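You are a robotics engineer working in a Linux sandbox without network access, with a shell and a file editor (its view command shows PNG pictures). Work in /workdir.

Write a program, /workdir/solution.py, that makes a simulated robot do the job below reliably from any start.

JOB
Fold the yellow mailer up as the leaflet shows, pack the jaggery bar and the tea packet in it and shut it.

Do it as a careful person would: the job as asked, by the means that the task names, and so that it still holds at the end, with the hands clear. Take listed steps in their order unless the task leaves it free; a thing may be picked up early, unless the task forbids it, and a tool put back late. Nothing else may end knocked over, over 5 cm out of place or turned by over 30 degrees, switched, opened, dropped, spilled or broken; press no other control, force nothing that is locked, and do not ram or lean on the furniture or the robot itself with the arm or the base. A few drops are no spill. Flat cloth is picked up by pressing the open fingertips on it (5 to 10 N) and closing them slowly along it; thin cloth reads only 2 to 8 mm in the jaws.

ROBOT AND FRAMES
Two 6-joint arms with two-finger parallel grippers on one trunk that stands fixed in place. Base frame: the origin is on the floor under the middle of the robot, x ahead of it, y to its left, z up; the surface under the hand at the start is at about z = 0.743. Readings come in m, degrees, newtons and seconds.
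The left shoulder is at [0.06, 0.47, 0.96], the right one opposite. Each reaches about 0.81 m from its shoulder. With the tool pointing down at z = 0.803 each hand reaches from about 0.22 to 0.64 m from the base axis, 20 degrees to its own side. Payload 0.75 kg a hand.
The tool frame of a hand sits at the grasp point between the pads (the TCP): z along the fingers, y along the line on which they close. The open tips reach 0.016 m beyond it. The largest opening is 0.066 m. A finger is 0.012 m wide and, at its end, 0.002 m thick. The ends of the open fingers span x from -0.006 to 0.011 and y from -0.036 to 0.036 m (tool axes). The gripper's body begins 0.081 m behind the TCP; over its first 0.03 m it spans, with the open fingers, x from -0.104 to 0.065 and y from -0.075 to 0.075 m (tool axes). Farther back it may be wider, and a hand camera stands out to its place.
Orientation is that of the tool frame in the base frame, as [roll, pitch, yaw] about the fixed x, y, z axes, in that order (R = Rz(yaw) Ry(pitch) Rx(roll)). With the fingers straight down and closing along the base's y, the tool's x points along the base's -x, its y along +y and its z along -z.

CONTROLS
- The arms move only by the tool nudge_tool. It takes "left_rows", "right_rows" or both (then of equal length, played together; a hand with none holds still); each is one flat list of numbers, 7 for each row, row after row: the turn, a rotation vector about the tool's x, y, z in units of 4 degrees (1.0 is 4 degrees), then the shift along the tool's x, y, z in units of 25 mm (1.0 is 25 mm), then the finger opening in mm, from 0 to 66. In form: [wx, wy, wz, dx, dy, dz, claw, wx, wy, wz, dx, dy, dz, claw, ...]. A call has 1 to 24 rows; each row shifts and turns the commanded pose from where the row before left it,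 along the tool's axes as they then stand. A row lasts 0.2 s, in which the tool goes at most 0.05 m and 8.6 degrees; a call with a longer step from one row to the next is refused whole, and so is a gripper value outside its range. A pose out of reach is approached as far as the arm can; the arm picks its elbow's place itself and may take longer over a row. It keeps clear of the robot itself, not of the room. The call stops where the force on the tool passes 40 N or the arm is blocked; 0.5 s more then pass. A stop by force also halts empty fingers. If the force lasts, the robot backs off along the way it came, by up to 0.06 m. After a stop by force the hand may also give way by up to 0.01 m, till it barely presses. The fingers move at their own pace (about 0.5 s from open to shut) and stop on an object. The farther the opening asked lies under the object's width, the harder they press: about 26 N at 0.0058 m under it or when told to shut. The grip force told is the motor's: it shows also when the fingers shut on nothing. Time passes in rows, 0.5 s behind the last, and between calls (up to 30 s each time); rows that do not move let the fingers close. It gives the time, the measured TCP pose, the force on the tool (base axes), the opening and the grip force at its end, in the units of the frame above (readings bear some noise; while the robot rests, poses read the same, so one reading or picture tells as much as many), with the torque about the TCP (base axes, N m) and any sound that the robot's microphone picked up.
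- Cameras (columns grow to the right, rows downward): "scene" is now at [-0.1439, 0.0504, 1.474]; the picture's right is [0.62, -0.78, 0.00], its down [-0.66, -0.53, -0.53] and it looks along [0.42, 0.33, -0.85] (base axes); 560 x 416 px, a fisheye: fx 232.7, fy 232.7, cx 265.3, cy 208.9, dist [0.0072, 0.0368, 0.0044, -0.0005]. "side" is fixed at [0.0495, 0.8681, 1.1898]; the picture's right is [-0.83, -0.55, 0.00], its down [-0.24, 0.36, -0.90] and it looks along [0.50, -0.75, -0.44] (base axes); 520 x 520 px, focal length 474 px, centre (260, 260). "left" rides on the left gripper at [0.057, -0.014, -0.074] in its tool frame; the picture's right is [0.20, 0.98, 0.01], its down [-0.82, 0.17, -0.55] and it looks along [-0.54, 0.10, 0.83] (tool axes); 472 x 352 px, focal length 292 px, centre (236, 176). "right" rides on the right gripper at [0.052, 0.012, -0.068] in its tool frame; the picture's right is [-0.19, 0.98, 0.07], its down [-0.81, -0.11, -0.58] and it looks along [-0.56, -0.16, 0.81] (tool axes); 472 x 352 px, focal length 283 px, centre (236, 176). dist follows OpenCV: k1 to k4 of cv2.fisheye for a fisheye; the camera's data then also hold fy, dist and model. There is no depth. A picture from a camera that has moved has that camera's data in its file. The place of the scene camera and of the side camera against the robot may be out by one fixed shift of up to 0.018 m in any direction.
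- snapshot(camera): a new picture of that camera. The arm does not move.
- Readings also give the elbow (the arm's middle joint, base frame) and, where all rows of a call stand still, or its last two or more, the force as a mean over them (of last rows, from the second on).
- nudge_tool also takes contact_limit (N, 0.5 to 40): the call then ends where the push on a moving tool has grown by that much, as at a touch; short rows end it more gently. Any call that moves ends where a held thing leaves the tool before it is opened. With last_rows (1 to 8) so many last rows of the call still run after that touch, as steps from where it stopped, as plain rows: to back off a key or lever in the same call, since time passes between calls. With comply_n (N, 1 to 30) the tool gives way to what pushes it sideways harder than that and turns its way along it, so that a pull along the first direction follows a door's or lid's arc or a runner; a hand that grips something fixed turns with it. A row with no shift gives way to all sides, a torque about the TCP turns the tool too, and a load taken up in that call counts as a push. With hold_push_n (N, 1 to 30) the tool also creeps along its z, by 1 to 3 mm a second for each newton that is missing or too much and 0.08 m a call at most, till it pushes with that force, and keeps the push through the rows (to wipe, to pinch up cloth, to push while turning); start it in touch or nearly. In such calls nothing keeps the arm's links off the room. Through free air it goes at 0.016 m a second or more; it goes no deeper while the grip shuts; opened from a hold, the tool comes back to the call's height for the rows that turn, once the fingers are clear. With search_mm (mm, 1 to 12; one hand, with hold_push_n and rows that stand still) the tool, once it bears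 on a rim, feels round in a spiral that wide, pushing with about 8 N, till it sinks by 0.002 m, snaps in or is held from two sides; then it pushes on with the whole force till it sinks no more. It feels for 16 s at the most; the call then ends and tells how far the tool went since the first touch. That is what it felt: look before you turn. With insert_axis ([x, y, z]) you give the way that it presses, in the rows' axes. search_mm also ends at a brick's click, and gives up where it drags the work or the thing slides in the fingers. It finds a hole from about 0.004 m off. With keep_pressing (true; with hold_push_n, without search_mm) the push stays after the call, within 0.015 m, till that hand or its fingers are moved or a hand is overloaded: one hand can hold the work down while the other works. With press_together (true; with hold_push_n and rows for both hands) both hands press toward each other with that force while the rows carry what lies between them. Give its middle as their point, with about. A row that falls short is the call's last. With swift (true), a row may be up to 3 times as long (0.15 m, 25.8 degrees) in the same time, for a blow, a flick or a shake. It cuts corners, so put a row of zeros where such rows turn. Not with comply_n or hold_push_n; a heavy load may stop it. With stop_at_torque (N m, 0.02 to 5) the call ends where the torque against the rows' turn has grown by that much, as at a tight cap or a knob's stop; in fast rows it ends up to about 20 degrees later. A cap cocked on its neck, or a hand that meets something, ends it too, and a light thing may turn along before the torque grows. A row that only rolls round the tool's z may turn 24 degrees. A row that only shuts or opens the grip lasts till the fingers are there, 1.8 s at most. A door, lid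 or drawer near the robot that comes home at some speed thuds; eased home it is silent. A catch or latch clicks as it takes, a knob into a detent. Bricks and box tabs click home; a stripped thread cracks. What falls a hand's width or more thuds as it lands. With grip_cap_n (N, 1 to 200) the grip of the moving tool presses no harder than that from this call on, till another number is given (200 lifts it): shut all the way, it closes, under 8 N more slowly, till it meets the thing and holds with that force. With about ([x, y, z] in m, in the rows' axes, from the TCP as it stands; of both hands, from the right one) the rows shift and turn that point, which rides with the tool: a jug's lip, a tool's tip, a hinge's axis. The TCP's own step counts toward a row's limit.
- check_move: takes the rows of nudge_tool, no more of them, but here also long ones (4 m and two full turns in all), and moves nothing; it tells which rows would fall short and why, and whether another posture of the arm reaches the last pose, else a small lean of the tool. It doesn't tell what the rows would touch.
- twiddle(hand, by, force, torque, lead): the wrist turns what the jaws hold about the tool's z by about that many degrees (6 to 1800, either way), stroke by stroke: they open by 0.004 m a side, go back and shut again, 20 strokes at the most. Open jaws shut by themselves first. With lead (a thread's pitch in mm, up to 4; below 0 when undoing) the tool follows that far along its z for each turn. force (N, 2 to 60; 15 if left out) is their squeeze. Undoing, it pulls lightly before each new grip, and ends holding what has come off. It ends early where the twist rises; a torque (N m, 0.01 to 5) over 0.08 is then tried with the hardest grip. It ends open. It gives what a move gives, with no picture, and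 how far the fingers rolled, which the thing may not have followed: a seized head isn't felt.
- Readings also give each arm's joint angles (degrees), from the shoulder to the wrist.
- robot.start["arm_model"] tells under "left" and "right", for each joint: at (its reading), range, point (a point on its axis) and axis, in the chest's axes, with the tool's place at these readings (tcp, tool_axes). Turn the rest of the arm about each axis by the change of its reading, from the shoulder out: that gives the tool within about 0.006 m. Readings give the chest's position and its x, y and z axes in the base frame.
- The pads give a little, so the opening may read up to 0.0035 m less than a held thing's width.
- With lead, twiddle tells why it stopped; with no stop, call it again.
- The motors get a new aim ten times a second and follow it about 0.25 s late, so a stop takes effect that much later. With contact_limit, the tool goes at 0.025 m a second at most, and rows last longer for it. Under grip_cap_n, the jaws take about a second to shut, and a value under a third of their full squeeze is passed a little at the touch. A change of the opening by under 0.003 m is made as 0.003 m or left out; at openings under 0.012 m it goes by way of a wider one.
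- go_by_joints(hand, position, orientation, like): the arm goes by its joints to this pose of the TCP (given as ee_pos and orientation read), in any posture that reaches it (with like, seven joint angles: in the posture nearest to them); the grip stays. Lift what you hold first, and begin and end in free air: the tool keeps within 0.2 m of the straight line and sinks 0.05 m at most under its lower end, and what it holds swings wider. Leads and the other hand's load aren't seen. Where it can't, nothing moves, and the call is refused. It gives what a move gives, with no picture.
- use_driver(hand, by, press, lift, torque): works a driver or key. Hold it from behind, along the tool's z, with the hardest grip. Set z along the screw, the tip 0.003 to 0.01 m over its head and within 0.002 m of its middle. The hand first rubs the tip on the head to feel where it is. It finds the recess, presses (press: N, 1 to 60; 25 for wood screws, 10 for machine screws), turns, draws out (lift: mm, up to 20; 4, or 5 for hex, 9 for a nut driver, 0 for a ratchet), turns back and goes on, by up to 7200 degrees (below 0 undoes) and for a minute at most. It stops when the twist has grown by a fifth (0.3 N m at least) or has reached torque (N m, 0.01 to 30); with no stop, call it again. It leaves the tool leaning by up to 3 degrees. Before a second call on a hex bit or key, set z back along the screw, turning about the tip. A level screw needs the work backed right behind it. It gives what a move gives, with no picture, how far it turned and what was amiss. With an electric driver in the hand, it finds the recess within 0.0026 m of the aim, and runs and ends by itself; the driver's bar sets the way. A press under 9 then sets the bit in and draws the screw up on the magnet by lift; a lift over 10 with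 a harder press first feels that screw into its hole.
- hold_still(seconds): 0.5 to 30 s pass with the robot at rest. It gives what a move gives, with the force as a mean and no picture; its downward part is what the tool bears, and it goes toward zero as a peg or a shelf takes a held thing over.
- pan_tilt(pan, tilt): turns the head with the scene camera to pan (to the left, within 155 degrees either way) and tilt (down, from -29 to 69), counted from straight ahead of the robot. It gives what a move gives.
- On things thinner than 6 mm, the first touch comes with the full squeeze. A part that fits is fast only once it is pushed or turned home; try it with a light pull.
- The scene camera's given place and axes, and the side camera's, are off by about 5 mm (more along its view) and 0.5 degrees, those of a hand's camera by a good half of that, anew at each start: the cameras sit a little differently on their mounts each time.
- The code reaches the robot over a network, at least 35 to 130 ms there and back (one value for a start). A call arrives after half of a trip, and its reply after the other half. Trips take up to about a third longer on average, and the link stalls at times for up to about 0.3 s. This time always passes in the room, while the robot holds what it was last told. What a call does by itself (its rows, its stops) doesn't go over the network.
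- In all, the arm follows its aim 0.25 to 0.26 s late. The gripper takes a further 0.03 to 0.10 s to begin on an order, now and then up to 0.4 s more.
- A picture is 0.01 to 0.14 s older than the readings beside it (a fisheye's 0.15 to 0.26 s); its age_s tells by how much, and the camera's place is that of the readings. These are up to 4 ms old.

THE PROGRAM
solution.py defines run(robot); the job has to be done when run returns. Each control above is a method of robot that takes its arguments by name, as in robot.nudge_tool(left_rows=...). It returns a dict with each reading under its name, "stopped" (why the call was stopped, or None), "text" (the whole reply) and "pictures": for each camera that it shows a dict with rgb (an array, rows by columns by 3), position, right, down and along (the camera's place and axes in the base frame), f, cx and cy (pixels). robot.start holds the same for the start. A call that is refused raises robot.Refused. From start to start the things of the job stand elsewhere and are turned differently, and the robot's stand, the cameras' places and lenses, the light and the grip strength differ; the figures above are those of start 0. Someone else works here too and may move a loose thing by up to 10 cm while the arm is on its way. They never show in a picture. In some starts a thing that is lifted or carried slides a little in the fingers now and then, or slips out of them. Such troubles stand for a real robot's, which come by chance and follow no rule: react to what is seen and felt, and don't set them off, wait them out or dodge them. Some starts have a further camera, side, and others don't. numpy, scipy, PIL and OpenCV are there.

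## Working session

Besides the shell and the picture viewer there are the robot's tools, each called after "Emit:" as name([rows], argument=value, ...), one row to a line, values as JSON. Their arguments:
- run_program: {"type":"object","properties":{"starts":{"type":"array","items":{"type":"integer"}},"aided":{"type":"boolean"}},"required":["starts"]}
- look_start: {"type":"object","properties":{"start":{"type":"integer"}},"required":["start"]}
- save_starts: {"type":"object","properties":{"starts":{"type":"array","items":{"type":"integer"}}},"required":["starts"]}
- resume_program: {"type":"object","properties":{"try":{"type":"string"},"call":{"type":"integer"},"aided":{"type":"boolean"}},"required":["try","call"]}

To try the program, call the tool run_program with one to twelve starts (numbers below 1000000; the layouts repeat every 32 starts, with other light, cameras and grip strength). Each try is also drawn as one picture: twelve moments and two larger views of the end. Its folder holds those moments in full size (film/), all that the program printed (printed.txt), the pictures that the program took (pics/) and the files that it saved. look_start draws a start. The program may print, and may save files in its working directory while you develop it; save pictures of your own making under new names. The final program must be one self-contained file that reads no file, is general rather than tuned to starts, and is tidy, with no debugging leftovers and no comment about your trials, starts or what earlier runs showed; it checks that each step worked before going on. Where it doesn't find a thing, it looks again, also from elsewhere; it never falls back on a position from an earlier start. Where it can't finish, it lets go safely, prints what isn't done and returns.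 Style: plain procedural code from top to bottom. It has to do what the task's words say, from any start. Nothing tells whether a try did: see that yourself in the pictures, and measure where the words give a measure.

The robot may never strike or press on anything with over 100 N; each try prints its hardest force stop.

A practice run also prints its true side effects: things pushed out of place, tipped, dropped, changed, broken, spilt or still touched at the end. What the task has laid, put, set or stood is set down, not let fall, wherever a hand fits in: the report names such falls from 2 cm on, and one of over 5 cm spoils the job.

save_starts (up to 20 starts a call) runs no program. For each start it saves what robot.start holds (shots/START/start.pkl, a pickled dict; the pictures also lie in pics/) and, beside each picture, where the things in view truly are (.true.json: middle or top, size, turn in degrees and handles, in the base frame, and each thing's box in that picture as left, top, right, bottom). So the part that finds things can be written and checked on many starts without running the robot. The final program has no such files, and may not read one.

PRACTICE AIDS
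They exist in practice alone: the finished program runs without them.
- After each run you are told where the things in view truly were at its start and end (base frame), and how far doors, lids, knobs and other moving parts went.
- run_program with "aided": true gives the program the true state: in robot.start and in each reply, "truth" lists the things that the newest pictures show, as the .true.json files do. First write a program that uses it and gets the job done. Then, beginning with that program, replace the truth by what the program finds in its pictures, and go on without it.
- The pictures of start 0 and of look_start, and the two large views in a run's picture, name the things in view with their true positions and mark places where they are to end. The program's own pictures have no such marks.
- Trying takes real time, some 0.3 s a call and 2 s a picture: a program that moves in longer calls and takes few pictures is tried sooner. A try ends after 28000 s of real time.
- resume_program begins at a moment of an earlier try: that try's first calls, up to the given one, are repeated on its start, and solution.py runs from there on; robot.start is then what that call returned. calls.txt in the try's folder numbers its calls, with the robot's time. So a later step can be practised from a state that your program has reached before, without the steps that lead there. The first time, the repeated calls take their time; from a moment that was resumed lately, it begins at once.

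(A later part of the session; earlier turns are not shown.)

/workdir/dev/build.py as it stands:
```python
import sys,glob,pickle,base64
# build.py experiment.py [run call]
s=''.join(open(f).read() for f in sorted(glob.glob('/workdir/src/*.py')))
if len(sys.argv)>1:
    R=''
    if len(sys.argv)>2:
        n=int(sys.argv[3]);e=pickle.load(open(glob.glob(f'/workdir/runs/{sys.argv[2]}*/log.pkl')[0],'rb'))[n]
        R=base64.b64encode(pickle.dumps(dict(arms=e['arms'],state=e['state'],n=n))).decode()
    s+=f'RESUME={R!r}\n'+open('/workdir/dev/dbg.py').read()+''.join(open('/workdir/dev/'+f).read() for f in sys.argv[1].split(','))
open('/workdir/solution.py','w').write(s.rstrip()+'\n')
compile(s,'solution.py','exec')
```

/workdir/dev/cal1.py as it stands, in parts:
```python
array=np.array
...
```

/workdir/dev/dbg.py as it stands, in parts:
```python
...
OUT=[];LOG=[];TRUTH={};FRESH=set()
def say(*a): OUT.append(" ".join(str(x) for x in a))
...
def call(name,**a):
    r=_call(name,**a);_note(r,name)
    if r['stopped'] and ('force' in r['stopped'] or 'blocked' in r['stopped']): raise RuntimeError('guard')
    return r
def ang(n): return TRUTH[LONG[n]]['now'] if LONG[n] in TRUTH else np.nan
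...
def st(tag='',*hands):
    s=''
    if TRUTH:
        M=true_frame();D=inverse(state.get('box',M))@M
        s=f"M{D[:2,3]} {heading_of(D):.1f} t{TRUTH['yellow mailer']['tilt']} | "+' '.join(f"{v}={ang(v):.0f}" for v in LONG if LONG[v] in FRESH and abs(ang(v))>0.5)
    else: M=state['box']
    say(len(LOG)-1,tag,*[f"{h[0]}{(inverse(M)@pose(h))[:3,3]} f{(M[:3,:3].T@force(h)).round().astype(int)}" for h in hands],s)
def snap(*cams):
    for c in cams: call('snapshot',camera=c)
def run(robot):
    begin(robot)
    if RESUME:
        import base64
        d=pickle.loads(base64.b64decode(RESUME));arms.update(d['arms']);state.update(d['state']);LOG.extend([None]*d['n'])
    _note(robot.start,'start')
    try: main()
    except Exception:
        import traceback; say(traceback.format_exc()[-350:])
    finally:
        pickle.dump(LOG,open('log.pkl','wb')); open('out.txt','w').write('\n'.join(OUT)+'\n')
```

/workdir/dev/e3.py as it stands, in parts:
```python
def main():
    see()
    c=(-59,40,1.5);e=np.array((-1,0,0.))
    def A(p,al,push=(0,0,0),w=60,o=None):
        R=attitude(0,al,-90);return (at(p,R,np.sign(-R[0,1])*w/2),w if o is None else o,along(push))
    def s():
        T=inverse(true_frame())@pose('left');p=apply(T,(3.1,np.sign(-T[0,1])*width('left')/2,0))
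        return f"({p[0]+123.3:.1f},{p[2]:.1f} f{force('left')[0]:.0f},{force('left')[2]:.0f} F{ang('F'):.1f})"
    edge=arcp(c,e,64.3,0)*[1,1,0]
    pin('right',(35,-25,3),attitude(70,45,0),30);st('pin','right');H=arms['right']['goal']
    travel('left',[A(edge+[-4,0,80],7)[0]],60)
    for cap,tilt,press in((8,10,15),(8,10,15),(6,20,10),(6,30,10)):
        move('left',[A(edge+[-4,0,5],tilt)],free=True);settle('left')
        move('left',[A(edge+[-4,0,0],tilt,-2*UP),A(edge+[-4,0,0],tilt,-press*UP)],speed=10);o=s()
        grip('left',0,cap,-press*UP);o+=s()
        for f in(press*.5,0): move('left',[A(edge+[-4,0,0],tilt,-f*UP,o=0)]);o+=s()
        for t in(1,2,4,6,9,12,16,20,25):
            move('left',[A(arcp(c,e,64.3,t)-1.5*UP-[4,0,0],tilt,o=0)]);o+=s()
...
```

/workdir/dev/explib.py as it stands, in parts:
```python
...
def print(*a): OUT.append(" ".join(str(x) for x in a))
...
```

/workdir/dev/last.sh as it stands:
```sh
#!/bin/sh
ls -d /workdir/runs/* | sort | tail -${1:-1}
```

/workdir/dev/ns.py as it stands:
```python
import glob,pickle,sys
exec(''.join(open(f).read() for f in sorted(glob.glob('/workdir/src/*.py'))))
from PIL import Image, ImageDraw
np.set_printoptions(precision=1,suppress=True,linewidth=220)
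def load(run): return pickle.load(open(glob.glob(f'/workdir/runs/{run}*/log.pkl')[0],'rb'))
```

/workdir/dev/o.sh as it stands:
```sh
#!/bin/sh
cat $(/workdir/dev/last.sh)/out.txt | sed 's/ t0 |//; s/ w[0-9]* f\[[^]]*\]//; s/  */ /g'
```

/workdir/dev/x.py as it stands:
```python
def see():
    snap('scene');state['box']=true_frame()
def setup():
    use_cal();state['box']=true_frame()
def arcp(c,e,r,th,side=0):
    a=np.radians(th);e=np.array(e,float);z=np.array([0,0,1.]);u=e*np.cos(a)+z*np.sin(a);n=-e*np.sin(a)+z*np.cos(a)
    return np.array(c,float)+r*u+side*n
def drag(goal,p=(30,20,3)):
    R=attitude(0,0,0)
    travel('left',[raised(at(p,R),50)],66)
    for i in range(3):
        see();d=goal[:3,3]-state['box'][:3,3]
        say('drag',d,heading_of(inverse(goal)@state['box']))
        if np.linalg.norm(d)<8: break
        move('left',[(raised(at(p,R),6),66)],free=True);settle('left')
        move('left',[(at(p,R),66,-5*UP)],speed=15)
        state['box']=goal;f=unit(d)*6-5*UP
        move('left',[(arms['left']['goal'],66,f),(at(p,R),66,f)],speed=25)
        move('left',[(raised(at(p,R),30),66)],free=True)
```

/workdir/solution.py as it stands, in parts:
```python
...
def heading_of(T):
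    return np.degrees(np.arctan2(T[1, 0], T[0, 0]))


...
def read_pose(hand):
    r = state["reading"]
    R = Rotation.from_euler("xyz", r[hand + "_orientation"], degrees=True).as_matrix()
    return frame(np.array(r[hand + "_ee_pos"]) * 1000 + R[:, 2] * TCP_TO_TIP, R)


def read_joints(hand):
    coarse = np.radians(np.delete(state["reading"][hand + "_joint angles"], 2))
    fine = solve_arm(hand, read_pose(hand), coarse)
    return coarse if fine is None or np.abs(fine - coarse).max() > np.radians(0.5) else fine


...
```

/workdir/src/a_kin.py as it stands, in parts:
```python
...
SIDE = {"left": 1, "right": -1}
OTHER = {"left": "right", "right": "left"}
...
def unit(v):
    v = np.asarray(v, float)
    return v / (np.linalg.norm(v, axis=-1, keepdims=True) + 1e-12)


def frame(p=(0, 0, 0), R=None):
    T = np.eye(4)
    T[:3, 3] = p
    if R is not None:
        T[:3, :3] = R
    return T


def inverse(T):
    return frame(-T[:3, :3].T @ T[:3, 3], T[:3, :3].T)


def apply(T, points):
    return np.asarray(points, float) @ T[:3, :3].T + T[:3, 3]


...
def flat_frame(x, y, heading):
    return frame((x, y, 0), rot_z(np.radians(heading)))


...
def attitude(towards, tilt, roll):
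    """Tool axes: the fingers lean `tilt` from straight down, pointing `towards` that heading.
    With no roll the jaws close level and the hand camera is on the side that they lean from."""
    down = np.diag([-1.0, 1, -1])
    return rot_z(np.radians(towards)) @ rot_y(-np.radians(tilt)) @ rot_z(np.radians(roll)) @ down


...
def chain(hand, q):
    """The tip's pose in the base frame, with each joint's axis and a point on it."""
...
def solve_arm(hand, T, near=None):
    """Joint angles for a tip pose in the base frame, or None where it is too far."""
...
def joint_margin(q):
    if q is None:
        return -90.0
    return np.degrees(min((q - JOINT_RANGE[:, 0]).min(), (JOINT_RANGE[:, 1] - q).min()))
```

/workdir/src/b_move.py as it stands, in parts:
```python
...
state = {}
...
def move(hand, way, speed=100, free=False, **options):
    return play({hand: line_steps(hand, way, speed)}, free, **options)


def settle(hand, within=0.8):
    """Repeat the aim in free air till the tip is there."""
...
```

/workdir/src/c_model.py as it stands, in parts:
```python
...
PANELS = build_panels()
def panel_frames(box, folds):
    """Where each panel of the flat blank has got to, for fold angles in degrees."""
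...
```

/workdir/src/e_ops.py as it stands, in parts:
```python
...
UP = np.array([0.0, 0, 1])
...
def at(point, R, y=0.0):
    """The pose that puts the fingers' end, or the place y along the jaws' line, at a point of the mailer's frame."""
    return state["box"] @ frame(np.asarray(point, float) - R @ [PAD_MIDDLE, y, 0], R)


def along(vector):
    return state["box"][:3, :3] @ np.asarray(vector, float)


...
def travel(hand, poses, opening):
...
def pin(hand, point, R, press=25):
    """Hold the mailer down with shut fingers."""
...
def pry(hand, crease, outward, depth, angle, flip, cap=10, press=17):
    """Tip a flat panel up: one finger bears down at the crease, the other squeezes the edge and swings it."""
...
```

Emit:
resume_program(try="020_start1", call=16, aided=true)

```text
start 1: the program ran to its end; ended at 37 s after 9 calls; force stops 0; side effects: tea mailer is still touched; picture: runs/026_start1/film.png
truly, at the start (base frame, m): yellow mailer middle [0.332, -0.007, 0.744], turned -81.0 degrees; jaggery bar middle [0.347, -0.326, 0.756], turned -119.0 degrees; yellow mailer inside top [0.336, -0.007, 0.745], turned -81.0 degrees; tea packet middle [0.431, -0.342, 0.757], turned 80.0 degrees; yellow mailer back wall middle [0.423, 0.007, 0.744], turned to -0.0 degrees (shut 90.0, open 0.0); parcel tray middle [0.389, -0.334, 0.749], turned -100.0 degrees; yellow mailer left outer wall middle [0.313, 0.117, 0.744], turned to -0.0 degrees (shut 90.0, open 0.0); yellow mailer left back ear middle [0.404, 0.121, 0.744], turned to 0.0 degrees (shut 90.0, open 0.0); yellow mailer right inner wall middle [0.362, -0.202, 0.744], turned to 0.0 degrees (shut 90.0, open 0.0); yellow mailer front wall middle [0.242, -0.021, 0.744],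 turned to 0.0 degrees (shut 90.0, open 0.0); yellow mailer left wall top middle [0.308, 0.153, 0.744], turned to 0.0 degrees (shut 90.0, open 0.0); yellow mailer right wall top middle [0.357, -0.167, 0.744], turned to 0.0 degrees (shut 90.0, open 0.0); yellow mailer left front ear middle [0.226, 0.094, 0.744], turned to -0.0 degrees (shut 90.0, open 0.0); yellow mailer lid middle [0.512, 0.02, 0.744], turned to -0.0 degrees (shut 90.0, open 0.0); yellow mailer right back ear middle [0.439, -0.109, 0.744], turned to 0.0 degrees (shut 90.0, open 0.0); yellow mailer right outer wall middle [0.351, -0.132, 0.744], turned to -0.0 degrees (shut 90.0, open 0.0)
truly, at the end (base frame, m): yellow mailer middle [0.384, 0.165, 0.744], turned -88.0 degrees; jaggery bar middle [0.347, -0.326, 0.756], turned -119.0 degrees; yellow mailer inside top [0.388, 0.165, 0.745], turned -88.0 degrees; tea packet middle [0.431, -0.342, 0.757], turned 80.0 degrees; yellow mailer back wall middle [0.476, 0.169, 0.744], turned to -0.0 degrees (shut 90.0, open 0.0); yellow mailer right outer wall middle [0.389, 0.039, 0.744], turned to 0.0 degrees (shut 90.0, open 0.0); yellow mailer right back ear middle [0.479, 0.052, 0.744], turned to 0.0 degrees (shut 90.0, open 0.0); yellow mailer left outer wall middle [0.379, 0.291, 0.744], turned to 0.0 degrees (shut 90.0, open 0.0); yellow mailer front wall middle [0.293, 0.162, 0.744], turned to 0.0 degrees (shut 90.0, open 0.0); yellow mailer left front ear middle [0.29, 0.278, 0.744], turned to 0.0 degrees (shut 90.0, open 0.0); yellow mailer right wall top middle [0.39, 0.003, 0.744], turned to -0.0 degrees (shut 90.0, open 0.0); yellow mailer left wall top middle [0.378, 0.327, 0.744], turned to 0.0 degrees (shut 90.0, open 0.0); yellow mailer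 right front ear middle [0.298, 0.046, 0.744], turned to 0.0 degrees (shut 90.0, open 0.0); yellow mailer left back ear middle [0.47, 0.285, 0.744], turned to 0.0 degrees (shut 90.0, open 0.0); yellow mailer lid middle [0.565, 0.172, 0.744], turned to 0.0 degrees (shut 90.0, open 0.0); yellow mailer right inner wall middle [0.391, -0.032, 0.744], turned to -0.0 degrees (shut 90.0, open 0.0)
truly, parts that move: yellow mailer back wall turns from 90 (shut) to 0 (open) degrees: -0 at the start, -0 to -0 on the way, -0 at the end; yellow mailer left outer wall turns from 90 (shut) to 0 (open) degrees: -0 at the start, -0 to -0 on the way, 0 at the end; yellow mailer left back ear turns from 90 (shut) to 0 (open) degrees: 0 at the start, 0 to 0 on the way, 0 at the end; yellow mailer right inner wall turns from 90 (shut) to 0 (open) degrees: 0 at the start, 0 to 0 on the way, -0 at the end; yellow mailer front wall turns from 90 (shut) to 0 (open) degrees: 0 at the start, 0 to 0 on the way, 0 at the end; yellow mailer left wall top turns from 90 (shut) to 0 (open) degrees: 0 at the start, 0 to 0 on the way, 0 at the end; yellow mailer right wall top turns from 90 (shut) to 0 (open) degrees: 0 at the start, 0 to 0 on the way, -0 at the end; yellow mailer left front ear turns from 90 (shut) to 0 (open) degrees: -0 at the start, -0 to -0 on the way, 0 at the end
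```

```bash
cd /workdir && dev/o.sh
```

```text
24 pin r[ 33.1 -21.7 9.2] f[ 6 9 14] M[-0.1 -3. ] 0.0 
 STOP 25 stopped in row 10 (left hand): the arm was blocked (hand on the other arm); the commanded pose is no
.py", line 245, in play
 reply = call("nudge_tool", **rows, **options)
 File "solution.py", line 500, in call
 if r['stopped'] and ('force' in r['stopped'] or 'blocked' in r['stopped']): raise RuntimeError('guard')
 ^^^^^^^^^^^^^^^^^^^^^^^^^^^
RuntimeError: guard
```

```bash
cd /workdir && cat > dev/col.py <<'E'
from ns import *
from scipy.spatial import cKDTree
def loft(secs,step=4):
    P=[]
    for a,b in zip(secs,secs[1:]):
        a,b=np.array(a,float),np.array(b,float)
        ts=np.linspace(0,1,int(abs(a[0]-b[0])/step)+2)
        for t in ts:
            z,x0,x1,y0,y1=a+(b-a)*t
            xs=np.linspace(x0,x1,int(abs(x1-x0)/step)+2);ys=np.linspace(y0,y1,int(abs(y1-y0)/step)+2)
            P+=[(x,y,z) for x in xs for y in ys if t in(0,1) or x in(x0,x1) or y in(y0,y1)]
    return np.array(P)
FING=loft([(0,-2,8,0,1.5),(-45,-22,16,0,21),(-66,-30,25,4,26),(-90,-23,17,5,26),(-97,-23,14,0,26)],3)
def parts(hand,w):
    cy=-14*SIDE[hand]
    return dict(fp=FING+[0,w/2,0],fm=(FING+[0,w/2,0])*[1,-1,1],cam=CAM+[0,cy,0],**BODY)
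CAM=loft([(-86,42,62,-10,10),(-108,44,64,-10,10),(-125,12,30,-10,10)])
BODY=dict(rail=loft([(-97,-33,14,-76,76),(-118,-33,14,-76,76)]),motor=loft([(-118,-42,12,-22,22),(-150,-42,12,-22,22)],6),
 dummy=loft([(-113,-104,-70,-22,22),(-135,-115,-55,-22,22),(-160,-115,-30,-22,22)],5),wrist=loft([(-150,-35,35,-35,35),(-250,-35,35,-35,35)],8))
def cloud(hand,T,w,box=None):
    d={k:apply(T,p) for k,p in parts(hand,w).items()}
    if box is not None:
        q=solve_arm(hand,frame((0,0,741))@box@T)
        if q is not None:
            pts=apply(inverse(frame((0,0,741))@box),chain(hand,q)[2]);u=unit(pts[3]-pts[2]);a=unit(np.cross(u,UP));b=np.cross(u,a)
            d['fore']=np.array([pts[2]+(pts[3]-pts[2])*t+32*(a*np.cos(f)+b*np.sin(f)) for t in np.linspace(0,1,30) for f in np.arange(0,6.28,.3)])
    return d
def pdist(name,F,P):
    Q=apply(inverse(F),P);o=PANELS[name][3][:,:2];e=np.roll(o,-1,0)-o
    n=unit(np.c_[e[:,1],-e[:,0]]);n*=np.sign(((o-o.mean(0))*n).sum(1))[:,None]
    d=(Q[:,:2]@n.T-(o*n).sum(1)).max(1);z=np.abs(Q[:,2]-1.5)-1.5
    return np.where((d>0)&(z>0),np.hypot(d,z),np.maximum(d,z))
def check(hand,T,w,folds,other=None,boxes=((390,170,0),),lim=8,tipfree=12):
    """T in mailer frame."""
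    B=flat_frame(*boxes[0]);C=cloud(hand,T,w,B);fr=panel_frames(np.eye(4),folds);out={}
    for k,P in C.items():
        if k in('fp','fm'): P=P[FING[:,2]<-tipfree]
        for n,F in fr.items():
            d=pdist(n,F,P).min()
            if d<(lim if k[0]!='f' else 3): out[k+':'+n]=d
        if P[:,2].min()<(lim if k[0]!='f' else 1): out[k+':table']=P[:,2].min()
        W=apply(B,P);d=np.hypot(np.maximum(W[:,0]-165,0),np.maximum(W[:,2]-90,0)).min()
        if d<35: out[k+':platform']=d
    if other is not None:
        O=cloud(OTHER[hand],*other,B);names=np.concatenate([[k]*len(p) for k,p in O.items()]);t=cKDTree(np.vstack(list(O.values())))
        for k,P in C.items():
            d,i=t.query(P,distance_upper_bound=40)
            if d.min()<30: out[k+':other '+names[i[d.argmin()]]]=d.min()
    for b in boxes:
        q=solve_arm(hand,frame((0,0,741))@flat_frame(*b)@T)
        if joint_margin(q)<6: out[f'joint{b}']=joint_margin(q)
        elif abs(q[4])<.25: out[f'sing{b}']=np.degrees(q[4])
    return out
def sweep(tag,items,**k):
    worst={}
    for i,it in enumerate(items):
        for n,d in check(*it,**k).items():
            if n not in worst or d<worst[n][0]: worst[n]=(d,i)
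    print(tag,'; '.join(f'{n} {d:.0f}@{i}' for n,(d,i) in worst.items()))
state['box']=np.eye(4)
E
cd dev && python3 -c "
from col import *
for y in(-65,-45,-25):
  for roll in (-90,90):
    R=attitude(0,7,roll)
    sweep(f'{y} {roll}',[('left',at((x,40,z),R,np.sign(-R[0,1])*30),60,{},(at((35,y,7),attitude(70,45,0)),0)) for x,z in((-127,0),(-127,80),(-60,60),(-20,20))])
"
```

```text
-65 -90 dummy:other dummy 1@3
-65 90 
-45 -90 dummy:other dummy 1@3
-45 90 
-25 -90 rail:other dummy 26@2; dummy:other dummy 0@3; motor:other dummy 17@3; wrist:other dummy 26@3
-25 90 cam:other dummy 21@3
```

```bash
cd /workdir && sed -i 's/attitude(0,al,-90)/attitude(0,al,90)/; s/(35,-25,3),attitude(70,45,0),30/(35,-45,3),attitude(70,45,0),28/' dev/e3.py && python3 dev/build.py cal1.py,x.py,e3.py 020 16
```

```text
(no output)
```

Emit:
resume_program(try="020_start1", call=16, aided=true)

```text
start 1: the program ran to its end; ended at 103 s after 58 calls; force stops 0; side effects: tea mailer is still touched; picture: runs/027_start1/film.png
truly, at the start (base frame, m): yellow mailer middle [0.332, -0.007, 0.744], turned -81.0 degrees; jaggery bar middle [0.347, -0.326, 0.756], turned -119.0 degrees; yellow mailer inside top [0.336, -0.007, 0.745], turned -81.0 degrees; tea packet middle [0.431, -0.342, 0.757], turned 80.0 degrees; yellow mailer back wall middle [0.423, 0.007, 0.744], turned to -0.0 degrees (shut 90.0, open 0.0); parcel tray middle [0.389, -0.334, 0.749], turned -100.0 degrees; yellow mailer left outer wall middle [0.313, 0.117, 0.744], turned to -0.0 degrees (shut 90.0, open 0.0); yellow mailer left back ear middle [0.404, 0.121, 0.744], turned to 0.0 degrees (shut 90.0, open 0.0); yellow mailer right inner wall middle [0.362, -0.202, 0.744], turned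 to 0.0 degrees (shut 90.0, open 0.0); yellow mailer front wall middle [0.242, -0.021, 0.744], turned to 0.0 degrees (shut 90.0, open 0.0); yellow mailer left wall top middle [0.308, 0.153, 0.744], turned to 0.0 degrees (shut 90.0, open 0.0); yellow mailer right wall top middle [0.357, -0.167, 0.744], turned to 0.0 degrees (shut 90.0, open 0.0); yellow mailer left front ear middle [0.226, 0.094, 0.744], turned to -0.0 degrees (shut 90.0, open 0.0); yellow mailer lid middle [0.512, 0.02, 0.744], turned to -0.0 degrees (shut 90.0, open 0.0); yellow mailer right back ear middle [0.439, -0.109, 0.744], turned to 0.0 degrees (shut 90.0, open 0.0); yellow mailer right outer wall middle [0.351, -0.132, 0.744], turned to -0.0 degrees (shut 90.0, open 0.0)
truly, at the end (base frame, m): yellow mailer middle [0.397, 0.162, 0.744], turned -92.0 degrees; jaggery bar middle [0.347, -0.326, 0.756], turned -119.0 degrees; yellow mailer inside top [0.401, 0.162, 0.745], turned -92.0 degrees; tea packet middle [0.431, -0.342, 0.757], turned 80.0 degrees; yellow mailer right outer wall middle [0.392, 0.036, 0.744], turned to 0.1 degrees (shut 90.0, open 0.0); yellow mailer back wall middle [0.489, 0.159, 0.744], turned to 0.0 degrees (shut 90.0, open 0.0); yellow mailer right back ear middle [0.483, 0.043, 0.744], turned to 0.1 degrees (shut 90.0, open 0.0); yellow mailer front wall middle [0.306, 0.166, 0.744], turned to 0.1 degrees (shut 90.0, open 0.0); yellow mailer right wall top middle [0.391, 0.001, 0.744], turned to 0.0 degrees (shut 90.0, open 0.0); yellow mailer left front ear middle [0.312, 0.282, 0.744], turned to 0.0 degrees (shut 90.0, open 0.0); yellow mailer right front ear middle [0.302, 0.05, 0.744], turned to 0.0 degrees (shut 90.0, open 0.0); yellow mailer right inner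 wall middle [0.389, -0.035, 0.744], turned to 0.0 degrees (shut 90.0, open 0.0); yellow mailer right lid wing middle [0.575, 0.049, 0.744], turned to 0.0 degrees (shut 90.0, open 0.0); yellow mailer lid middle [0.579, 0.155, 0.744], turned to -0.0 degrees (shut 90.0, open 0.0); yellow mailer left outer wall middle [0.402, 0.288, 0.744], turned to 0.1 degrees (shut 90.0, open 0.0); yellow mailer left back ear middle [0.492, 0.275, 0.744], turned to 0.0 degrees (shut 90.0, open 0.0)
truly, parts that move: yellow mailer back wall turns from 90 (shut) to 0 (open) degrees: -0 at the start, -0 to -0 on the way, 0 at the end; yellow mailer left outer wall turns from 90 (shut) to 0 (open) degrees: -0 at the start, -0 to 0.1 on the way, 0.1 at the end; yellow mailer left back ear turns from 90 (shut) to 0 (open) degrees: 0 at the start, 0 to 0 on the way, 0 at the end; yellow mailer right inner wall turns from 90 (shut) to 0 (open) degrees: 0 at the start, 0 to 0 on the way, 0 at the end; yellow mailer front wall turns from 90 (shut) to 0 (open) degrees: 0 at the start, 0 to 7.4 on the way, 0.1 at the end; yellow mailer left wall top turns from 90 (shut) to 0 (open) degrees: 0 at the start, 0 to 0 on the way, -0 at the end; yellow mailer right wall top turns from 90 (shut) to 0 (open) degrees: 0 at the start, 0 to 0 on the way, 0 at the end; yellow mailer left front ear turns from 90 (shut) to 0 (open) degrees: -0 at the start, -0 to -0 on the way, 0 at the end
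```

```bash
cd /workdir && dev/o.sh
```

```text
20 pin r[ 35.5 -42.9 9. ] f[ 3 2 16] M[-1. -1.] 0.0 
8 10 15 (-2.3,-1.5 f-2,15 F0.0)(0.2,-1.4 f-11,18 F-0.0)(0.0,-1.3 f-14,17 F-0.0)(0.3,-1.1 f-17,16 F0.0)(-0.1,-0.4 f-8,-3 F0.2)(2.0,3.5 f-1,-3 F0.9)(15.3,9.6 f-1,-4 F0.9)
8 10 15 (-11.7,-1.3 f1,12 F0.9)(-0.2,-1.5 f-9,15 F0.8)(-0.2,-1.3 f-11,6 F0.8)(-0.1,-1.2 f-10,3 F0.8)(-0.1,1.1 f-9,-4 F2.8)(-0.0,1.8 f-11,-4 F3.3)(0.0,3.6 f-11,-4 F4.9)(0.7,6.1 f-13,-4 F7.4)
6 20 10 (-15.2,11.3 f-0,2 F0.1)(14.5,18.9 f-0,1 F0.1)(14.7,19.1 f-1,-0 F0.1)(15.3,19.5 f-1,-1 F0.1)(14.9,19.4 f-0,-1 F0.1)
6 30 10 (-23.0,27.1 f1,1 F0.1)(3.4,34.0 f-0,1 F0.1)(3.5,34.1 f-2,0 F0.1)(5.5,35.2 f-1,0 F0.1)(7.4,35.7 f0,0 F0.1)
```

```bash
cd /workdir
cat > dev/e3.py <<'E'
def rubs(h,c,e,r,names,tilts,roll,P=6):
    e=np.array(e,float);tw=np.degrees(np.arctan2(-e[1],-e[0]))
    def A(p,al,push=(0,0,0),w=64):
        R=attitude(tw,al,roll);return (at(p,R,np.sign(R[:,1]@e)*w/2),w,along(push))
    edge=arcp(c,e,r,0)*[1,1,0]
    travel(h,[A(edge+5*e+70*UP,7)[0]],64);o=''
    move(h,[A(edge+5*e+5*UP,7)],free=True);settle(h)
    for t in tilts:
        move(h,[A(edge+4*e+2*UP,t),A(edge+4*e,t,-3*UP),A(edge+2*e,t,-3*UP-2*e),A(edge,t,-3*UP-4*e),A(edge,t,-1*UP-P*e),A(edge,t,-P*e)]+[A(edge+z*UP-z*z/120*e,t,-P*e) for z in(1,2,4,7,10,13)],speed=60)
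        o+=f" t{t}:"+'/'.join(f'{ang(n):.1f}' for n in names)
        move(h,[A(edge+13*UP,t),A(edge+6*e+12*UP,t)]);o+='>'+'/'.join(f'{ang(n):.1f}' for n in names)
    say(names,o)
    move(h,[A(edge+8*e+80*UP,t)],free=True)
def main():
    see()
    pin('right',(35,-55,3),attitude(70,45,0),28);st('pin','right')
    rubs('left',(195,82,1.5),(0,1,0),56.7,['Lw','lid','B'],(7,7,12,20,30),-90);see()
    rubs('left',(0,165.1,1.5),(0,1,0),63.2,['Li','Lt','Lo'],(7,7,12,20,30),-90);see()
    rubs('left',(-59,40,1.5),(-1,0,0),64.3,['F'],(7,7,7,9,9),90);see()
    st('end')
E
python3 dev/build.py cal1.py,x.py,e3.py 020 16; cd dev; python3 -c "
from col import *
for roll in(-90,90):
  for p,tw in(((195,140,0),-90),((0,230,0),-90),((-125,40,0),0)):
    R=attitude(tw,15,roll);print(roll,p,np.degrees(solve_arm('left',frame((390,170,741))@at(p,R))),R[:,0])
"
```

```text
-90 (195, 140, 0) [  11.3   51.7   68.4   17.4   58.2 -177.7] [ 1.  0. -0.]
-90 (0, 230, 0) [  2.5  24.2 125.9  28.7  32.6 157.8] [ 1.  0. -0.]
-90 (-125, 40, 0) [ 60.5  21.7 131.3 -34.8  23.3   2.2] [-0.  1. -0.]
90 (195, 140, 0) [11.2 52.8 65.9 17.2 59.4  2.6] [-1. -0. -0.]
90 (0, 230, 0) [  2.4  24.8 124.5  28.1  33.3 -21.6] [-1. -0. -0.]
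90 (-125, 40, 0) [  59.9   21.2  132.5  -35.7   22.6 -177.4] [-0. -1. -0.]
```

Emit:
resume_program(try="020_start1", call=16, aided=true)

```text
start 1: the program ran to its end; ended at 54 s after 17 calls; force stops 0; side effects: tea mailer is still touched; picture: runs/028_start1/film.png
truly, at the start (base frame, m): yellow mailer middle [0.332, -0.007, 0.744], turned -81.0 degrees; jaggery bar middle [0.347, -0.326, 0.756], turned -119.0 degrees; yellow mailer inside top [0.336, -0.007, 0.745], turned -81.0 degrees; tea packet middle [0.431, -0.342, 0.757], turned 80.0 degrees; yellow mailer back wall middle [0.423, 0.007, 0.744], turned to -0.0 degrees (shut 90.0, open 0.0); parcel tray middle [0.389, -0.334, 0.749], turned -100.0 degrees; yellow mailer left outer wall middle [0.313, 0.117, 0.744], turned to -0.0 degrees (shut 90.0, open 0.0); yellow mailer left back ear middle [0.404, 0.121, 0.744], turned to 0.0 degrees (shut 90.0, open 0.0); yellow mailer right inner wall middle [0.362, -0.202, 0.744], turned to 0.0 degrees (shut 90.0, open 0.0); yellow mailer front wall middle [0.242, -0.021, 0.744], turned to 0.0 degrees (shut 90.0, open 0.0); yellow mailer left wall top middle [0.308, 0.153, 0.744], turned to 0.0 degrees (shut 90.0, open 0.0); yellow mailer right wall top middle [0.357, -0.167, 0.744], turned to 0.0 degrees (shut 90.0, open 0.0); yellow mailer left front ear middle [0.226, 0.094, 0.744], turned to -0.0 degrees (shut 90.0, open 0.0); yellow mailer lid middle [0.512, 0.02, 0.744], turned to -0.0 degrees (shut 90.0, open 0.0); yellow mailer right back ear middle [0.439, -0.109, 0.744], turned to 0.0 degrees (shut 90.0, open 0.0); yellow mailer right outer wall middle [0.351, -0.132, 0.744], turned to -0.0 degrees (shut 90.0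, open 0.0)
truly, at the end (base frame, m): yellow mailer middle [0.391, 0.166, 0.744], turned -90.0 degrees; jaggery bar middle [0.347, -0.326, 0.756], turned -119.0 degrees; yellow mailer inside top [0.395, 0.166, 0.745], turned -90.0 degrees; tea packet middle [0.431, -0.342, 0.757], turned 80.0 degrees; yellow mailer left lid wing middle [0.574, 0.272, 0.744], turned to 1.3 degrees (shut 90.0, open 0.0); yellow mailer right outer wall middle [0.391, 0.04, 0.744], turned to 0.0 degrees (shut 90.0, open 0.0); yellow mailer right back ear middle [0.482, 0.049, 0.744], turned to 0.0 degrees (shut 90.0, open 0.0); yellow mailer back wall middle [0.483, 0.166, 0.744], turned to -0.0 degrees (shut 90.0, open 0.0); yellow mailer left back ear middle [0.482, 0.282, 0.744], turned to 0.0 degrees (shut 90.0, open 0.0); yellow mailer right wall top middle [0.391, 0.004, 0.744], turned to -0.0 degrees (shut 90.0, open 0.0); yellow mailer lid middle [0.573, 0.166, 0.744], turned to 0.0 degrees (shut 90.0, open 0.0); yellow mailer right front ear middle [0.301, 0.05, 0.744], turned to 0.0 degrees (shut 90.0, open 0.0); yellow mailer front wall middle [0.3, 0.166, 0.744], turned to 0.0 degrees (shut 90.0, open 0.0); yellow mailer right inner wall middle [0.391, -0.031, 0.744], turned to -0.0 degrees (shut 90.0, open 0.0); yellow mailer tuck flap middle [0.659, 0.166, 0.744], turned to -0.0 degrees (shut 90.0, open 0.0); yellow mailer right lid wing middle [0.573, 0.059, 0.744], turned to 0.0 degrees (shut 90.0, open 0.0)
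truly, parts that move: yellow mailer back wall turns from 90 (shut) to 0 (open) degrees: -0 at the start, -0 to -0 on the way, -0 at the end; yellow mailer left outer wall turns from 90 (shut) to 0 (open) degrees: -0 at the start, -0 to -0 on the way, 0 at the end; yellow mailer left back ear turns from 90 (shut) to 0 (open) degrees: 0 at the start, 0 to 0 on the way, 0 at the end; yellow mailer right inner wall turns from 90 (shut) to 0 (open) degrees: 0 at the start, 0 to 0 on the way, -0 at the end; yellow mailer front wall turns from 90 (shut) to 0 (open) degrees: 0 at the start, 0 to 0 on the way, 0 at the end; yellow mailer left wall top turns from 90 (shut) to 0 (open) degrees: 0 at the start, 0 to 0 on the way, 0 at the end; yellow mailer right wall top turns from 90 (shut) to 0 (open) degrees: 0 at the start, 0 to 0 on the way, -0 at the end; yellow mailer left front ear turns from 90 (shut) to 0 (open) degrees: -0 at the start, -0 to -0 on the way, 0 at the end
```

```bash
cd /workdir && dev/o.sh
```

```text
20 pin r[ 34.8 -52.3 9. ] f[ 3 5 16] M[-0.4 -0.6] -0.1 
^^^^^^^^^^^^^^^^^^
 File "solution.py", line 290, in move
 return play({hand: line_steps(hand, way, speed)}, free, **options)
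 ~~~~~~~~~~^^^^^^^^^^^^^^^^^^
 File "solution.py", line 270, in line_steps
 raise Trouble("a pose is out of the %s arm's reach" % hand)
<run_path>.Trouble: a pose is out of the left arm's reach
```

```bash
cd /workdir && cat > dev/dry.py <<'E'
# dry.py run call : run solution.py against ideal kinematics, report reach / collisions
import sys,col,pickle,glob,numpy as np
from scipy.spatial.transform import Rotation
g={};exec(compile(open('/workdir/solution.py').read(),'solution.py','exec'),g)
e=col.load(sys.argv[1])[int(sys.argv[2])]
class Fake:
    start={k:v for k,v in e.items() if k not in('tag','arms','state')};Refused=ValueError;t=0
    def __getattr__(s,n): return lambda **a: dict(g['state']['reading'],stopped=None,text='')
cur={};seen={}
def play(tracks,free=False,**o):
    st,arms=g['state'],g['arms'];r=st['reading']=dict(st['reading']);n=max(map(len,tracks.values()));Fake.t+=n*.2+.7
    import traceback;where='/'.join(f'{f.name}:{f.lineno}' for f in traceback.extract_stack()[:-1] if f.filename=='solution.py' and f.name not in('run','main','move','travel'))
    for h in g['HANDS']: cur.setdefault(h,(arms[h]['goal'],arms[h]['opening']))
    for i in range(n):
        for h,s in tracks.items():
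            q,w,p=s[min(i,len(s)-1)]
            if np.abs(q-arms[h]['q']).max()>.45: seen[(where,h,'jump')]=-np.degrees(np.abs(q-arms[h]['q']).max())
            arms[h].update(q=q,opening=w,push=np.array(p),goal=g['pose_at'](h,q));cur[h]=(arms[h]['goal'],w)
            T=g['chain'](h,q)[0];r[h+'_ee_pos']=(T[:3,3]-16*T[:3,2])/1000;r[h+'_orientation']=Rotation.from_matrix(T[:3,:3]).as_euler('xyz',degrees=True)
            r[h+'_joint angles']=np.insert(np.degrees(q),2,0);r[h+'_width']=w/1000
        if i%2==0 or i==n-1:
          for h in tracks:
            B=st['box'];I=col.inverse(B);O=cur[col.OTHER[h]]
            for k,d in col.check(h,I@cur[h][0],cur[h][1],st.get('folds',{}),(I@O[0],O[1]),boxes=((round(B[0,3]),round(B[1,3]),round(col.heading_of(B))),)).items():
                if 'other' in k and d>18: continue
                seen[(where,h,k)]=min(d,seen.get((where,h,k),99))
g['play']=play;g['DRY']=True
import os;os.chdir('/tmp');g['run'](Fake())
out={}
for (w,h,k),d in seen.items(): out.setdefault((w,h[0]),[]).append(f'{k} {d:.0f}')
for k,v in out.items(): print(*k,'; '.join(v).replace('left ','L').replace('right ','R'))
if 'Error' in g['OUT'][-1] or 'Trouble' in g['OUT'][-1]: print(g['OUT'][-1])
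print('dry time',int(Fake.t))
E
python3 - <<'E'
import re
p='/workdir/dev/dbg.py';s=open(p).read()
s=s.replace("import traceback; say(traceback.format_exc()[-350:])","import traceback,sys; say(*[f'{f.name}:{f.lineno}' for f in traceback.extract_tb(sys.exc_info()[2])],repr(sys.exc_info()[1]))").replace("OUT=[];","DRY=False;OUT=[];")
open(p,'w').write(s)
E
cat > dev/b.sh <<'E'
#!/bin/sh
cd /workdir && python3 dev/build.py cal1.py,x.py,$1 $2 $3 && cd dev && python3 dry.py $2 $3
E
chmod +x dev/b.sh; sed -i "s/20,30),-90)/20,30),90)/; s/9,9),90)/9,9),-90)/; s/(35,-55,3)/(35,-70,3)/" dev/e3.py; dev/b.sh e3.py 020 16
```

```text
pin:443 r dummy:other rail 18
dry time 87
```

Emit:
resume_program(try="020_start1", call=16, aided=true)

```text
start 1: the program ran to its end; ended at 116 s after 54 calls; force stops 0; side effects: tea mailer is still touched; picture: runs/029_start1/film.png
truly, at the start (base frame, m): yellow mailer middle [0.332, -0.007, 0.744], turned -81.0 degrees; jaggery bar middle [0.347, -0.326, 0.756], turned -119.0 degrees; yellow mailer inside top [0.336, -0.007, 0.745], turned -81.0 degrees; tea packet middle [0.431, -0.342, 0.757], turned 80.0 degrees; yellow mailer back wall middle [0.423, 0.007, 0.744], turned to -0.0 degrees (shut 90.0, open 0.0); parcel tray middle [0.389, -0.334, 0.749], turned -100.0 degrees; yellow mailer left outer wall middle [0.313, 0.117, 0.744], turned to -0.0 degrees (shut 90.0, open 0.0); yellow mailer left back ear middle [0.404, 0.121, 0.744], turned to 0.0 degrees (shut 90.0, open 0.0); yellow mailer right inner wall middle [0.362, -0.202, 0.744], turned to 0.0 degrees (shut 90.0, open 0.0); yellow mailer front wall middle [0.242, -0.021, 0.744], turned to 0.0 degrees (shut 90.0, open 0.0); yellow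 mailer left wall top middle [0.308, 0.153, 0.744], turned to 0.0 degrees (shut 90.0, open 0.0); yellow mailer right wall top middle [0.357, -0.167, 0.744], turned to 0.0 degrees (shut 90.0, open 0.0); yellow mailer left front ear middle [0.226, 0.094, 0.744], turned to -0.0 degrees (shut 90.0, open 0.0); yellow mailer lid middle [0.512, 0.02, 0.744], turned to -0.0 degrees (shut 90.0, open 0.0); yellow mailer right back ear middle [0.439, -0.109, 0.744], turned to 0.0 degrees (shut 90.0, open 0.0); yellow mailer right outer wall middle [0.351, -0.132, 0.744], turned to -0.0 degrees (shut 90.0, open 0.0)
truly, at the end (base frame, m): yellow mailer middle [0.395, 0.167, 0.744], turned -92.0 degrees; jaggery bar middle [0.347, -0.326, 0.756], turned -119.0 degrees; yellow mailer inside top [0.399, 0.167, 0.745], turned -92.0 degrees; tea packet middle [0.431, -0.342, 0.757], turned 80.0 degrees; yellow mailer right outer wall middle [0.39, 0.041, 0.744], turned to 0.0 degrees (shut 90.0, open 0.0); yellow mailer right back ear middle [0.48, 0.047, 0.744], turned to 0.0 degrees (shut 90.0, open 0.0); yellow mailer right wall top middle [0.388, 0.005, 0.744], turned to -0.0 degrees (shut 90.0, open 0.0); yellow mailer back wall middle [0.487, 0.163, 0.744], turned to 0.0 degrees (shut 90.0, open 0.0); yellow mailer front wall middle [0.304, 0.171, 0.744], turned to 0.4 degrees (shut 90.0, open 0.0); yellow mailer right inner wall middle [0.387, -0.03, 0.744], turned to -0.0 degrees (shut 90.0, open 0.0); yellow mailer right front ear middle [0.3, 0.055, 0.744], turned to 0.0 degrees (shut 90.0, open 0.0); yellow mailer left front ear middle [0.31, 0.287, 0.744], turned to 0.0 degrees (shut 90.0, open 0.0); yellow mailer right lid wing middle [0.573, 0.053, 0.744], turned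 to 0.0 degrees (shut 90.0, open 0.0); yellow mailer lid middle [0.577, 0.159, 0.744], turned to -0.0 degrees (shut 90.0, open 0.0); yellow mailer left outer wall middle [0.401, 0.293, 0.744], turned to -0.0 degrees (shut 90.0, open 0.0); yellow mailer left wall top middle [0.402, 0.329, 0.744], turned to 0.9 degrees (shut 90.0, open 0.0)
truly, parts that move: yellow mailer back wall turns from 90 (shut) to 0 (open) degrees: -0 at the start, -0 to 2.6 on the way, 0 at the end; yellow mailer left outer wall turns from 90 (shut) to 0 (open) degrees: -0 at the start, -0 to 5.3 on the way, -0 at the end; yellow mailer left back ear turns from 90 (shut) to 0 (open) degrees: 0 at the start, 0 to 0 on the way, 0 at the end; yellow mailer right inner wall turns from 90 (shut) to 0 (open) degrees: 0 at the start, 0 to 0 on the way, -0 at the end; yellow mailer front wall turns from 90 (shut) to 0 (open) degrees: 0 at the start, 0 to 0.5 on the way, 0.4 at the end; yellow mailer left wall top turns from 90 (shut) to 0 (open) degrees: 0 at the start, 0 to 3.8 on the way, 0.9 at the end; yellow mailer right wall top turns from 90 (shut) to 0 (open) degrees: 0 at the start, 0 to 0 on the way, -0 at the end; yellow mailer left front ear turns from 90 (shut) to 0 (open) degrees: -0 at the start, -0 to -0 on the way, 0 at the end
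```

```bash
cd /workdir && dev/o.sh
```

```text
20 pin r[ 34.8 -67.2 9.1] f[ 6 6 16] M[-0.2 -0.4] -0.3 
['Lw', 'lid', 'B'] t7:0.5/0.0/-0.0>0.5/0.0/-0.0 t7:6.5/0.3/2.1>0.3/-0.0/0.0 t12:1.4/0.0/0.0>1.4/0.0/0.0 t20:6.6/0.4/2.6>0.4/-0.0/0.0 t30:0.1/0.0/0.0>0.1/0.0/0.0
['Li', 'Lt', 'Lo'] t7:2.7/3.0/2.8>1.0/0.9/0.1 t7:2.6/3.0/3.7>1.0/0.9/0.0 t12:2.5/2.8/3.9>1.0/0.9/-0.0 t20:3.5/3.8/3.3>1.0/0.8/-0.0 t30:2.7/3.1/5.3>1.0/1.0/0.1
['F'] t7:0.4>0.4 t7:0.3>0.3 t7:0.5>0.5 t9:0.5>0.5 t9:0.4>0.4
70 end M[0. 0.] -0.0 Lt=1
```

```bash
cd /workdir
cat > dev/e3.py <<'E'
def main():
    see()
    pry('left',(195,82),(0,1),56.7,32,-1);see();st('Lw')
    pry('left',(-59,40),(-1,0),64.3,32,-1);see();st('F')
    if ang('F')<3 and not DRY: return
    c=(-59,40,1.5);e=np.array((-1,0,0.))
    def A(p,al,push=(0,0,0),w=64):
        R=attitude(0,al,-90);return (at(np.maximum(p,[-999,-999,0.5]),R,np.sign(-R[0,1])*w/2),w,along(push))
    edge=arcp(c,e,64.3,0)*[1,1,0]
    travel('left',[A(edge+[-5,0,60],7)[0]],64)
    pin('right',(35,-75,3),attitude(80,50,0));st('pin','right')
    move('left',[A(edge+[-5,0,1],7)],free=True);settle('left')
    move('left',[A(edge,7,-3*e)]+[A(arcp(c,e,64.3,t)-7*UP,7,-8*e*max(0,1-t/40)) for t in(7,10,15,20,25,30,40)],speed=25);st('40','left')
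    first=True
    for top,wait in((120,0),(120,0),(120,10),(120,30),(120,90),(172,0),(172,30)):
        a=40 if DRY else ang('F')
        if a<25: break
        move('left',[A(arcp(c,e,max(48,58-(t-40)/4),t,-1.5),np.interp(t,[50,170],[7,35])) for t in np.linspace(a+5 if first else a-8,top,14)],speed=50);st(f'push{top}','left')
        first=False
        for i in range(wait//10): call('hold_still',seconds=10)
        move('left',[A(arcp(c,e,52,t,-1.5),np.interp(t,[50,170],[7,35])) for t in np.linspace(top-10,top*.42,7)]);st(f'off {wait}')
    snap('side')
E
dev/b.sh e3.py 020 16
```

```text
run:524 main:566 pry:474 move:290 line_steps:270 Trouble("a pose is out of the left arm's reach")
dry time 12
```

```bash
cd /workdir && sed -i 's/(195,82),(0,1),56.7,32,-1/(182,82),(0,1),56.7,22,-1/' dev/e3.py; dev/b.sh e3.py 020 16
```

```text
dry time 93
```

Emit:
resume_program(try="020_start1", call=16, aided=true)

```text
start 1: the program ran to its end; ended at 92 s after 37 calls; force stops 0; side effects: tea mailer is still touched; picture: runs/030_start1/film.png
truly, at the start (base frame, m): yellow mailer middle [0.332, -0.007, 0.744], turned -81.0 degrees; jaggery bar middle [0.347, -0.326, 0.756], turned -119.0 degrees; yellow mailer inside top [0.336, -0.007, 0.745], turned -81.0 degrees; tea packet middle [0.431, -0.342, 0.757], turned 80.0 degrees; yellow mailer back wall middle [0.423, 0.007, 0.744], turned to -0.0 degrees (shut 90.0, open 0.0); parcel tray middle [0.389, -0.334, 0.749], turned -100.0 degrees; yellow mailer left outer wall middle [0.313, 0.117, 0.744], turned to -0.0 degrees (shut 90.0, open 0.0); yellow mailer left back ear middle [0.404, 0.121, 0.744], turned to 0.0 degrees (shut 90.0, open 0.0); yellow mailer right inner wall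 middle [0.362, -0.202, 0.744], turned to 0.0 degrees (shut 90.0, open 0.0); yellow mailer front wall middle [0.242, -0.021, 0.744], turned to 0.0 degrees (shut 90.0, open 0.0); yellow mailer left wall top middle [0.308, 0.153, 0.744], turned to 0.0 degrees (shut 90.0, open 0.0); yellow mailer right wall top middle [0.357, -0.167, 0.744], turned to 0.0 degrees (shut 90.0, open 0.0); yellow mailer left front ear middle [0.226, 0.094, 0.744], turned to -0.0 degrees (shut 90.0, open 0.0); yellow mailer lid middle [0.512, 0.02, 0.744], turned to -0.0 degrees (shut 90.0, open 0.0); yellow mailer right back ear middle [0.439, -0.109, 0.744], turned to 0.0 degrees (shut 90.0, open 0.0); yellow mailer right outer wall middle [0.351, -0.132, 0.744], turned to -0.0 degrees (shut 90.0, open 0.0)
truly, at the end (base frame, m): yellow mailer middle [0.389, 0.165, 0.744], turned -89.0 degrees; jaggery bar middle [0.347, -0.326, 0.756], turned -119.0 degrees; yellow mailer inside top [0.393, 0.165, 0.745], turned -89.0 degrees; tea packet middle [0.431, -0.342, 0.757], turned 80.0 degrees; yellow mailer right outer wall middle [0.391, 0.039, 0.744], turned to 0.0 degrees (shut 90.0, open 0.0); yellow mailer front wall middle [0.298, 0.164, 0.748], turned to 6.8 degrees (shut 90.0, open 0.0); yellow mailer right back ear middle [0.481, 0.05, 0.744], turned to 0.1 degrees (shut 90.0, open 0.0); yellow mailer right wall top middle [0.391, 0.003, 0.744], turned to 0.0 degrees (shut 90.0, open 0.0); yellow mailer left front ear middle [0.298, 0.28, 0.747], turned to 0.0 degrees (shut 90.0, open 0.0); yellow mailer back wall middle [0.481, 0.166, 0.744], turned to 0.0 degrees (shut 90.0, open 0.0); yellow mailer right inner wall middle [0.392, -0.032, 0.744], turned to 0.0 degrees (shut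 90.0, open 0.0); yellow mailer right front ear middle [0.301, 0.048, 0.747], turned to 0.0 degrees (shut 90.0, open 0.0); yellow mailer left outer wall middle [0.387, 0.291, 0.744], turned to 0.0 degrees (shut 90.0, open 0.0); yellow mailer right lid wing middle [0.572, 0.061, 0.744], turned to 0.0 degrees (shut 90.0, open 0.0); yellow mailer left wall top middle [0.387, 0.327, 0.744], turned to -0.0 degrees (shut 90.0, open 0.0); yellow mailer lid middle [0.571, 0.167, 0.744], turned to -0.0 degrees (shut 90.0, open 0.0)
truly, parts that move: yellow mailer back wall turns from 90 (shut) to 0 (open) degrees: -0 at the start, -0 to -0 on the way, 0 at the end; yellow mailer left outer wall turns from 90 (shut) to 0 (open) degrees: -0 at the start, -0 to -0 on the way, 0 at the end; yellow mailer left back ear turns from 90 (shut) to 0 (open) degrees: 0 at the start, 0 to 0.1 on the way, 0.1 at the end; yellow mailer right inner wall turns from 90 (shut) to 0 (open) degrees: 0 at the start, 0 to 0 on the way, 0 at the end; yellow mailer front wall turns from 90 (shut) to 0 (open) degrees: 0 at the start, 0 to 6.8 on the way, 6.8 at the end; yellow mailer left wall top turns from 90 (shut) to 0 (open) degrees: 0 at the start, 0 to 0 on the way, -0 at the end; yellow mailer right wall top turns from 90 (shut) to 0 (open) degrees: 0 at the start, 0 to 0 on the way, 0 at the end; yellow mailer left front ear turns from 90 (shut) to 0 (open) degrees: -0 at the start, -0 to -0 on the way, 0 at the end
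```

```bash
cd /workdir && dev/o.sh
```

```text
25 nudged l[177.3 104.6 4.2] f[-6 4 2] M[-0.3 -1.7] -0.5 
28 pry w64.8 l[176.5 105.4 0.9] f[-1 1 15] M[-1.2 -1.6] -0.8 
29 pried w58.2 l[177. 105.9 14.2] f[-11 6 19] M[-1.3 -1.5] -1.1 Lw=27
32 Lw M[0. 0.] 0.0 Lw=9
39 nudged l[-91.5 36.5 3.8] f[-3 3 2] M[ 4.8 -0.6] -0.3 
42 pry w63.0 l[-92.7 36.9 -0.1] f[-1 0 15] M[ 4.8 -0.6] -0.3 
43 pried w23.4 l[-73.7 37.1 8.9] f[-1 2 5] M[-3. 0.6] 0.6 F=4
46 F M[0. 0.] -0.0 F=4
50 pin r[ 34.9 -72. 9.5] f[ 0 1 20] M[0. 0.] -0.0 F=4
52 40 l[-79.8 33.9 39.3] f[-2 1 -3] M[2. 0.9] -1.1 F=7
```

```bash
cd /workdir && python3 - <<'E'
p='/workdir/dev/e3.py';s=open(p).read()
L=s.split('\n')
L=[l for l in L if 'pry(' not in l and 'travel(' not in l and 'pin(' not in l]
s='\n'.join(L).replace("[A(edge,7,-3*e)]+[A(arcp(c,e,64.3,t)-7*UP,7,-8*e*max(0,1-t/40)) for t in(7,10,15,20,25,30,40)],speed=25);st('40','left')",
"[A(edge,7,-3*e),A(edge,7,-10*e)]);st('seat','left')\n    for t in(10,15,20,25,30,35,40): move('left',[A(arcp(c,e,64.3,t)-(5+t/4)*UP,7+t/6,-11*e)],speed=25);st(t,'left')")
open(p,'w').write(s)
E
dev/b.sh e3.py 030 50
```

```text
dry time 51
```

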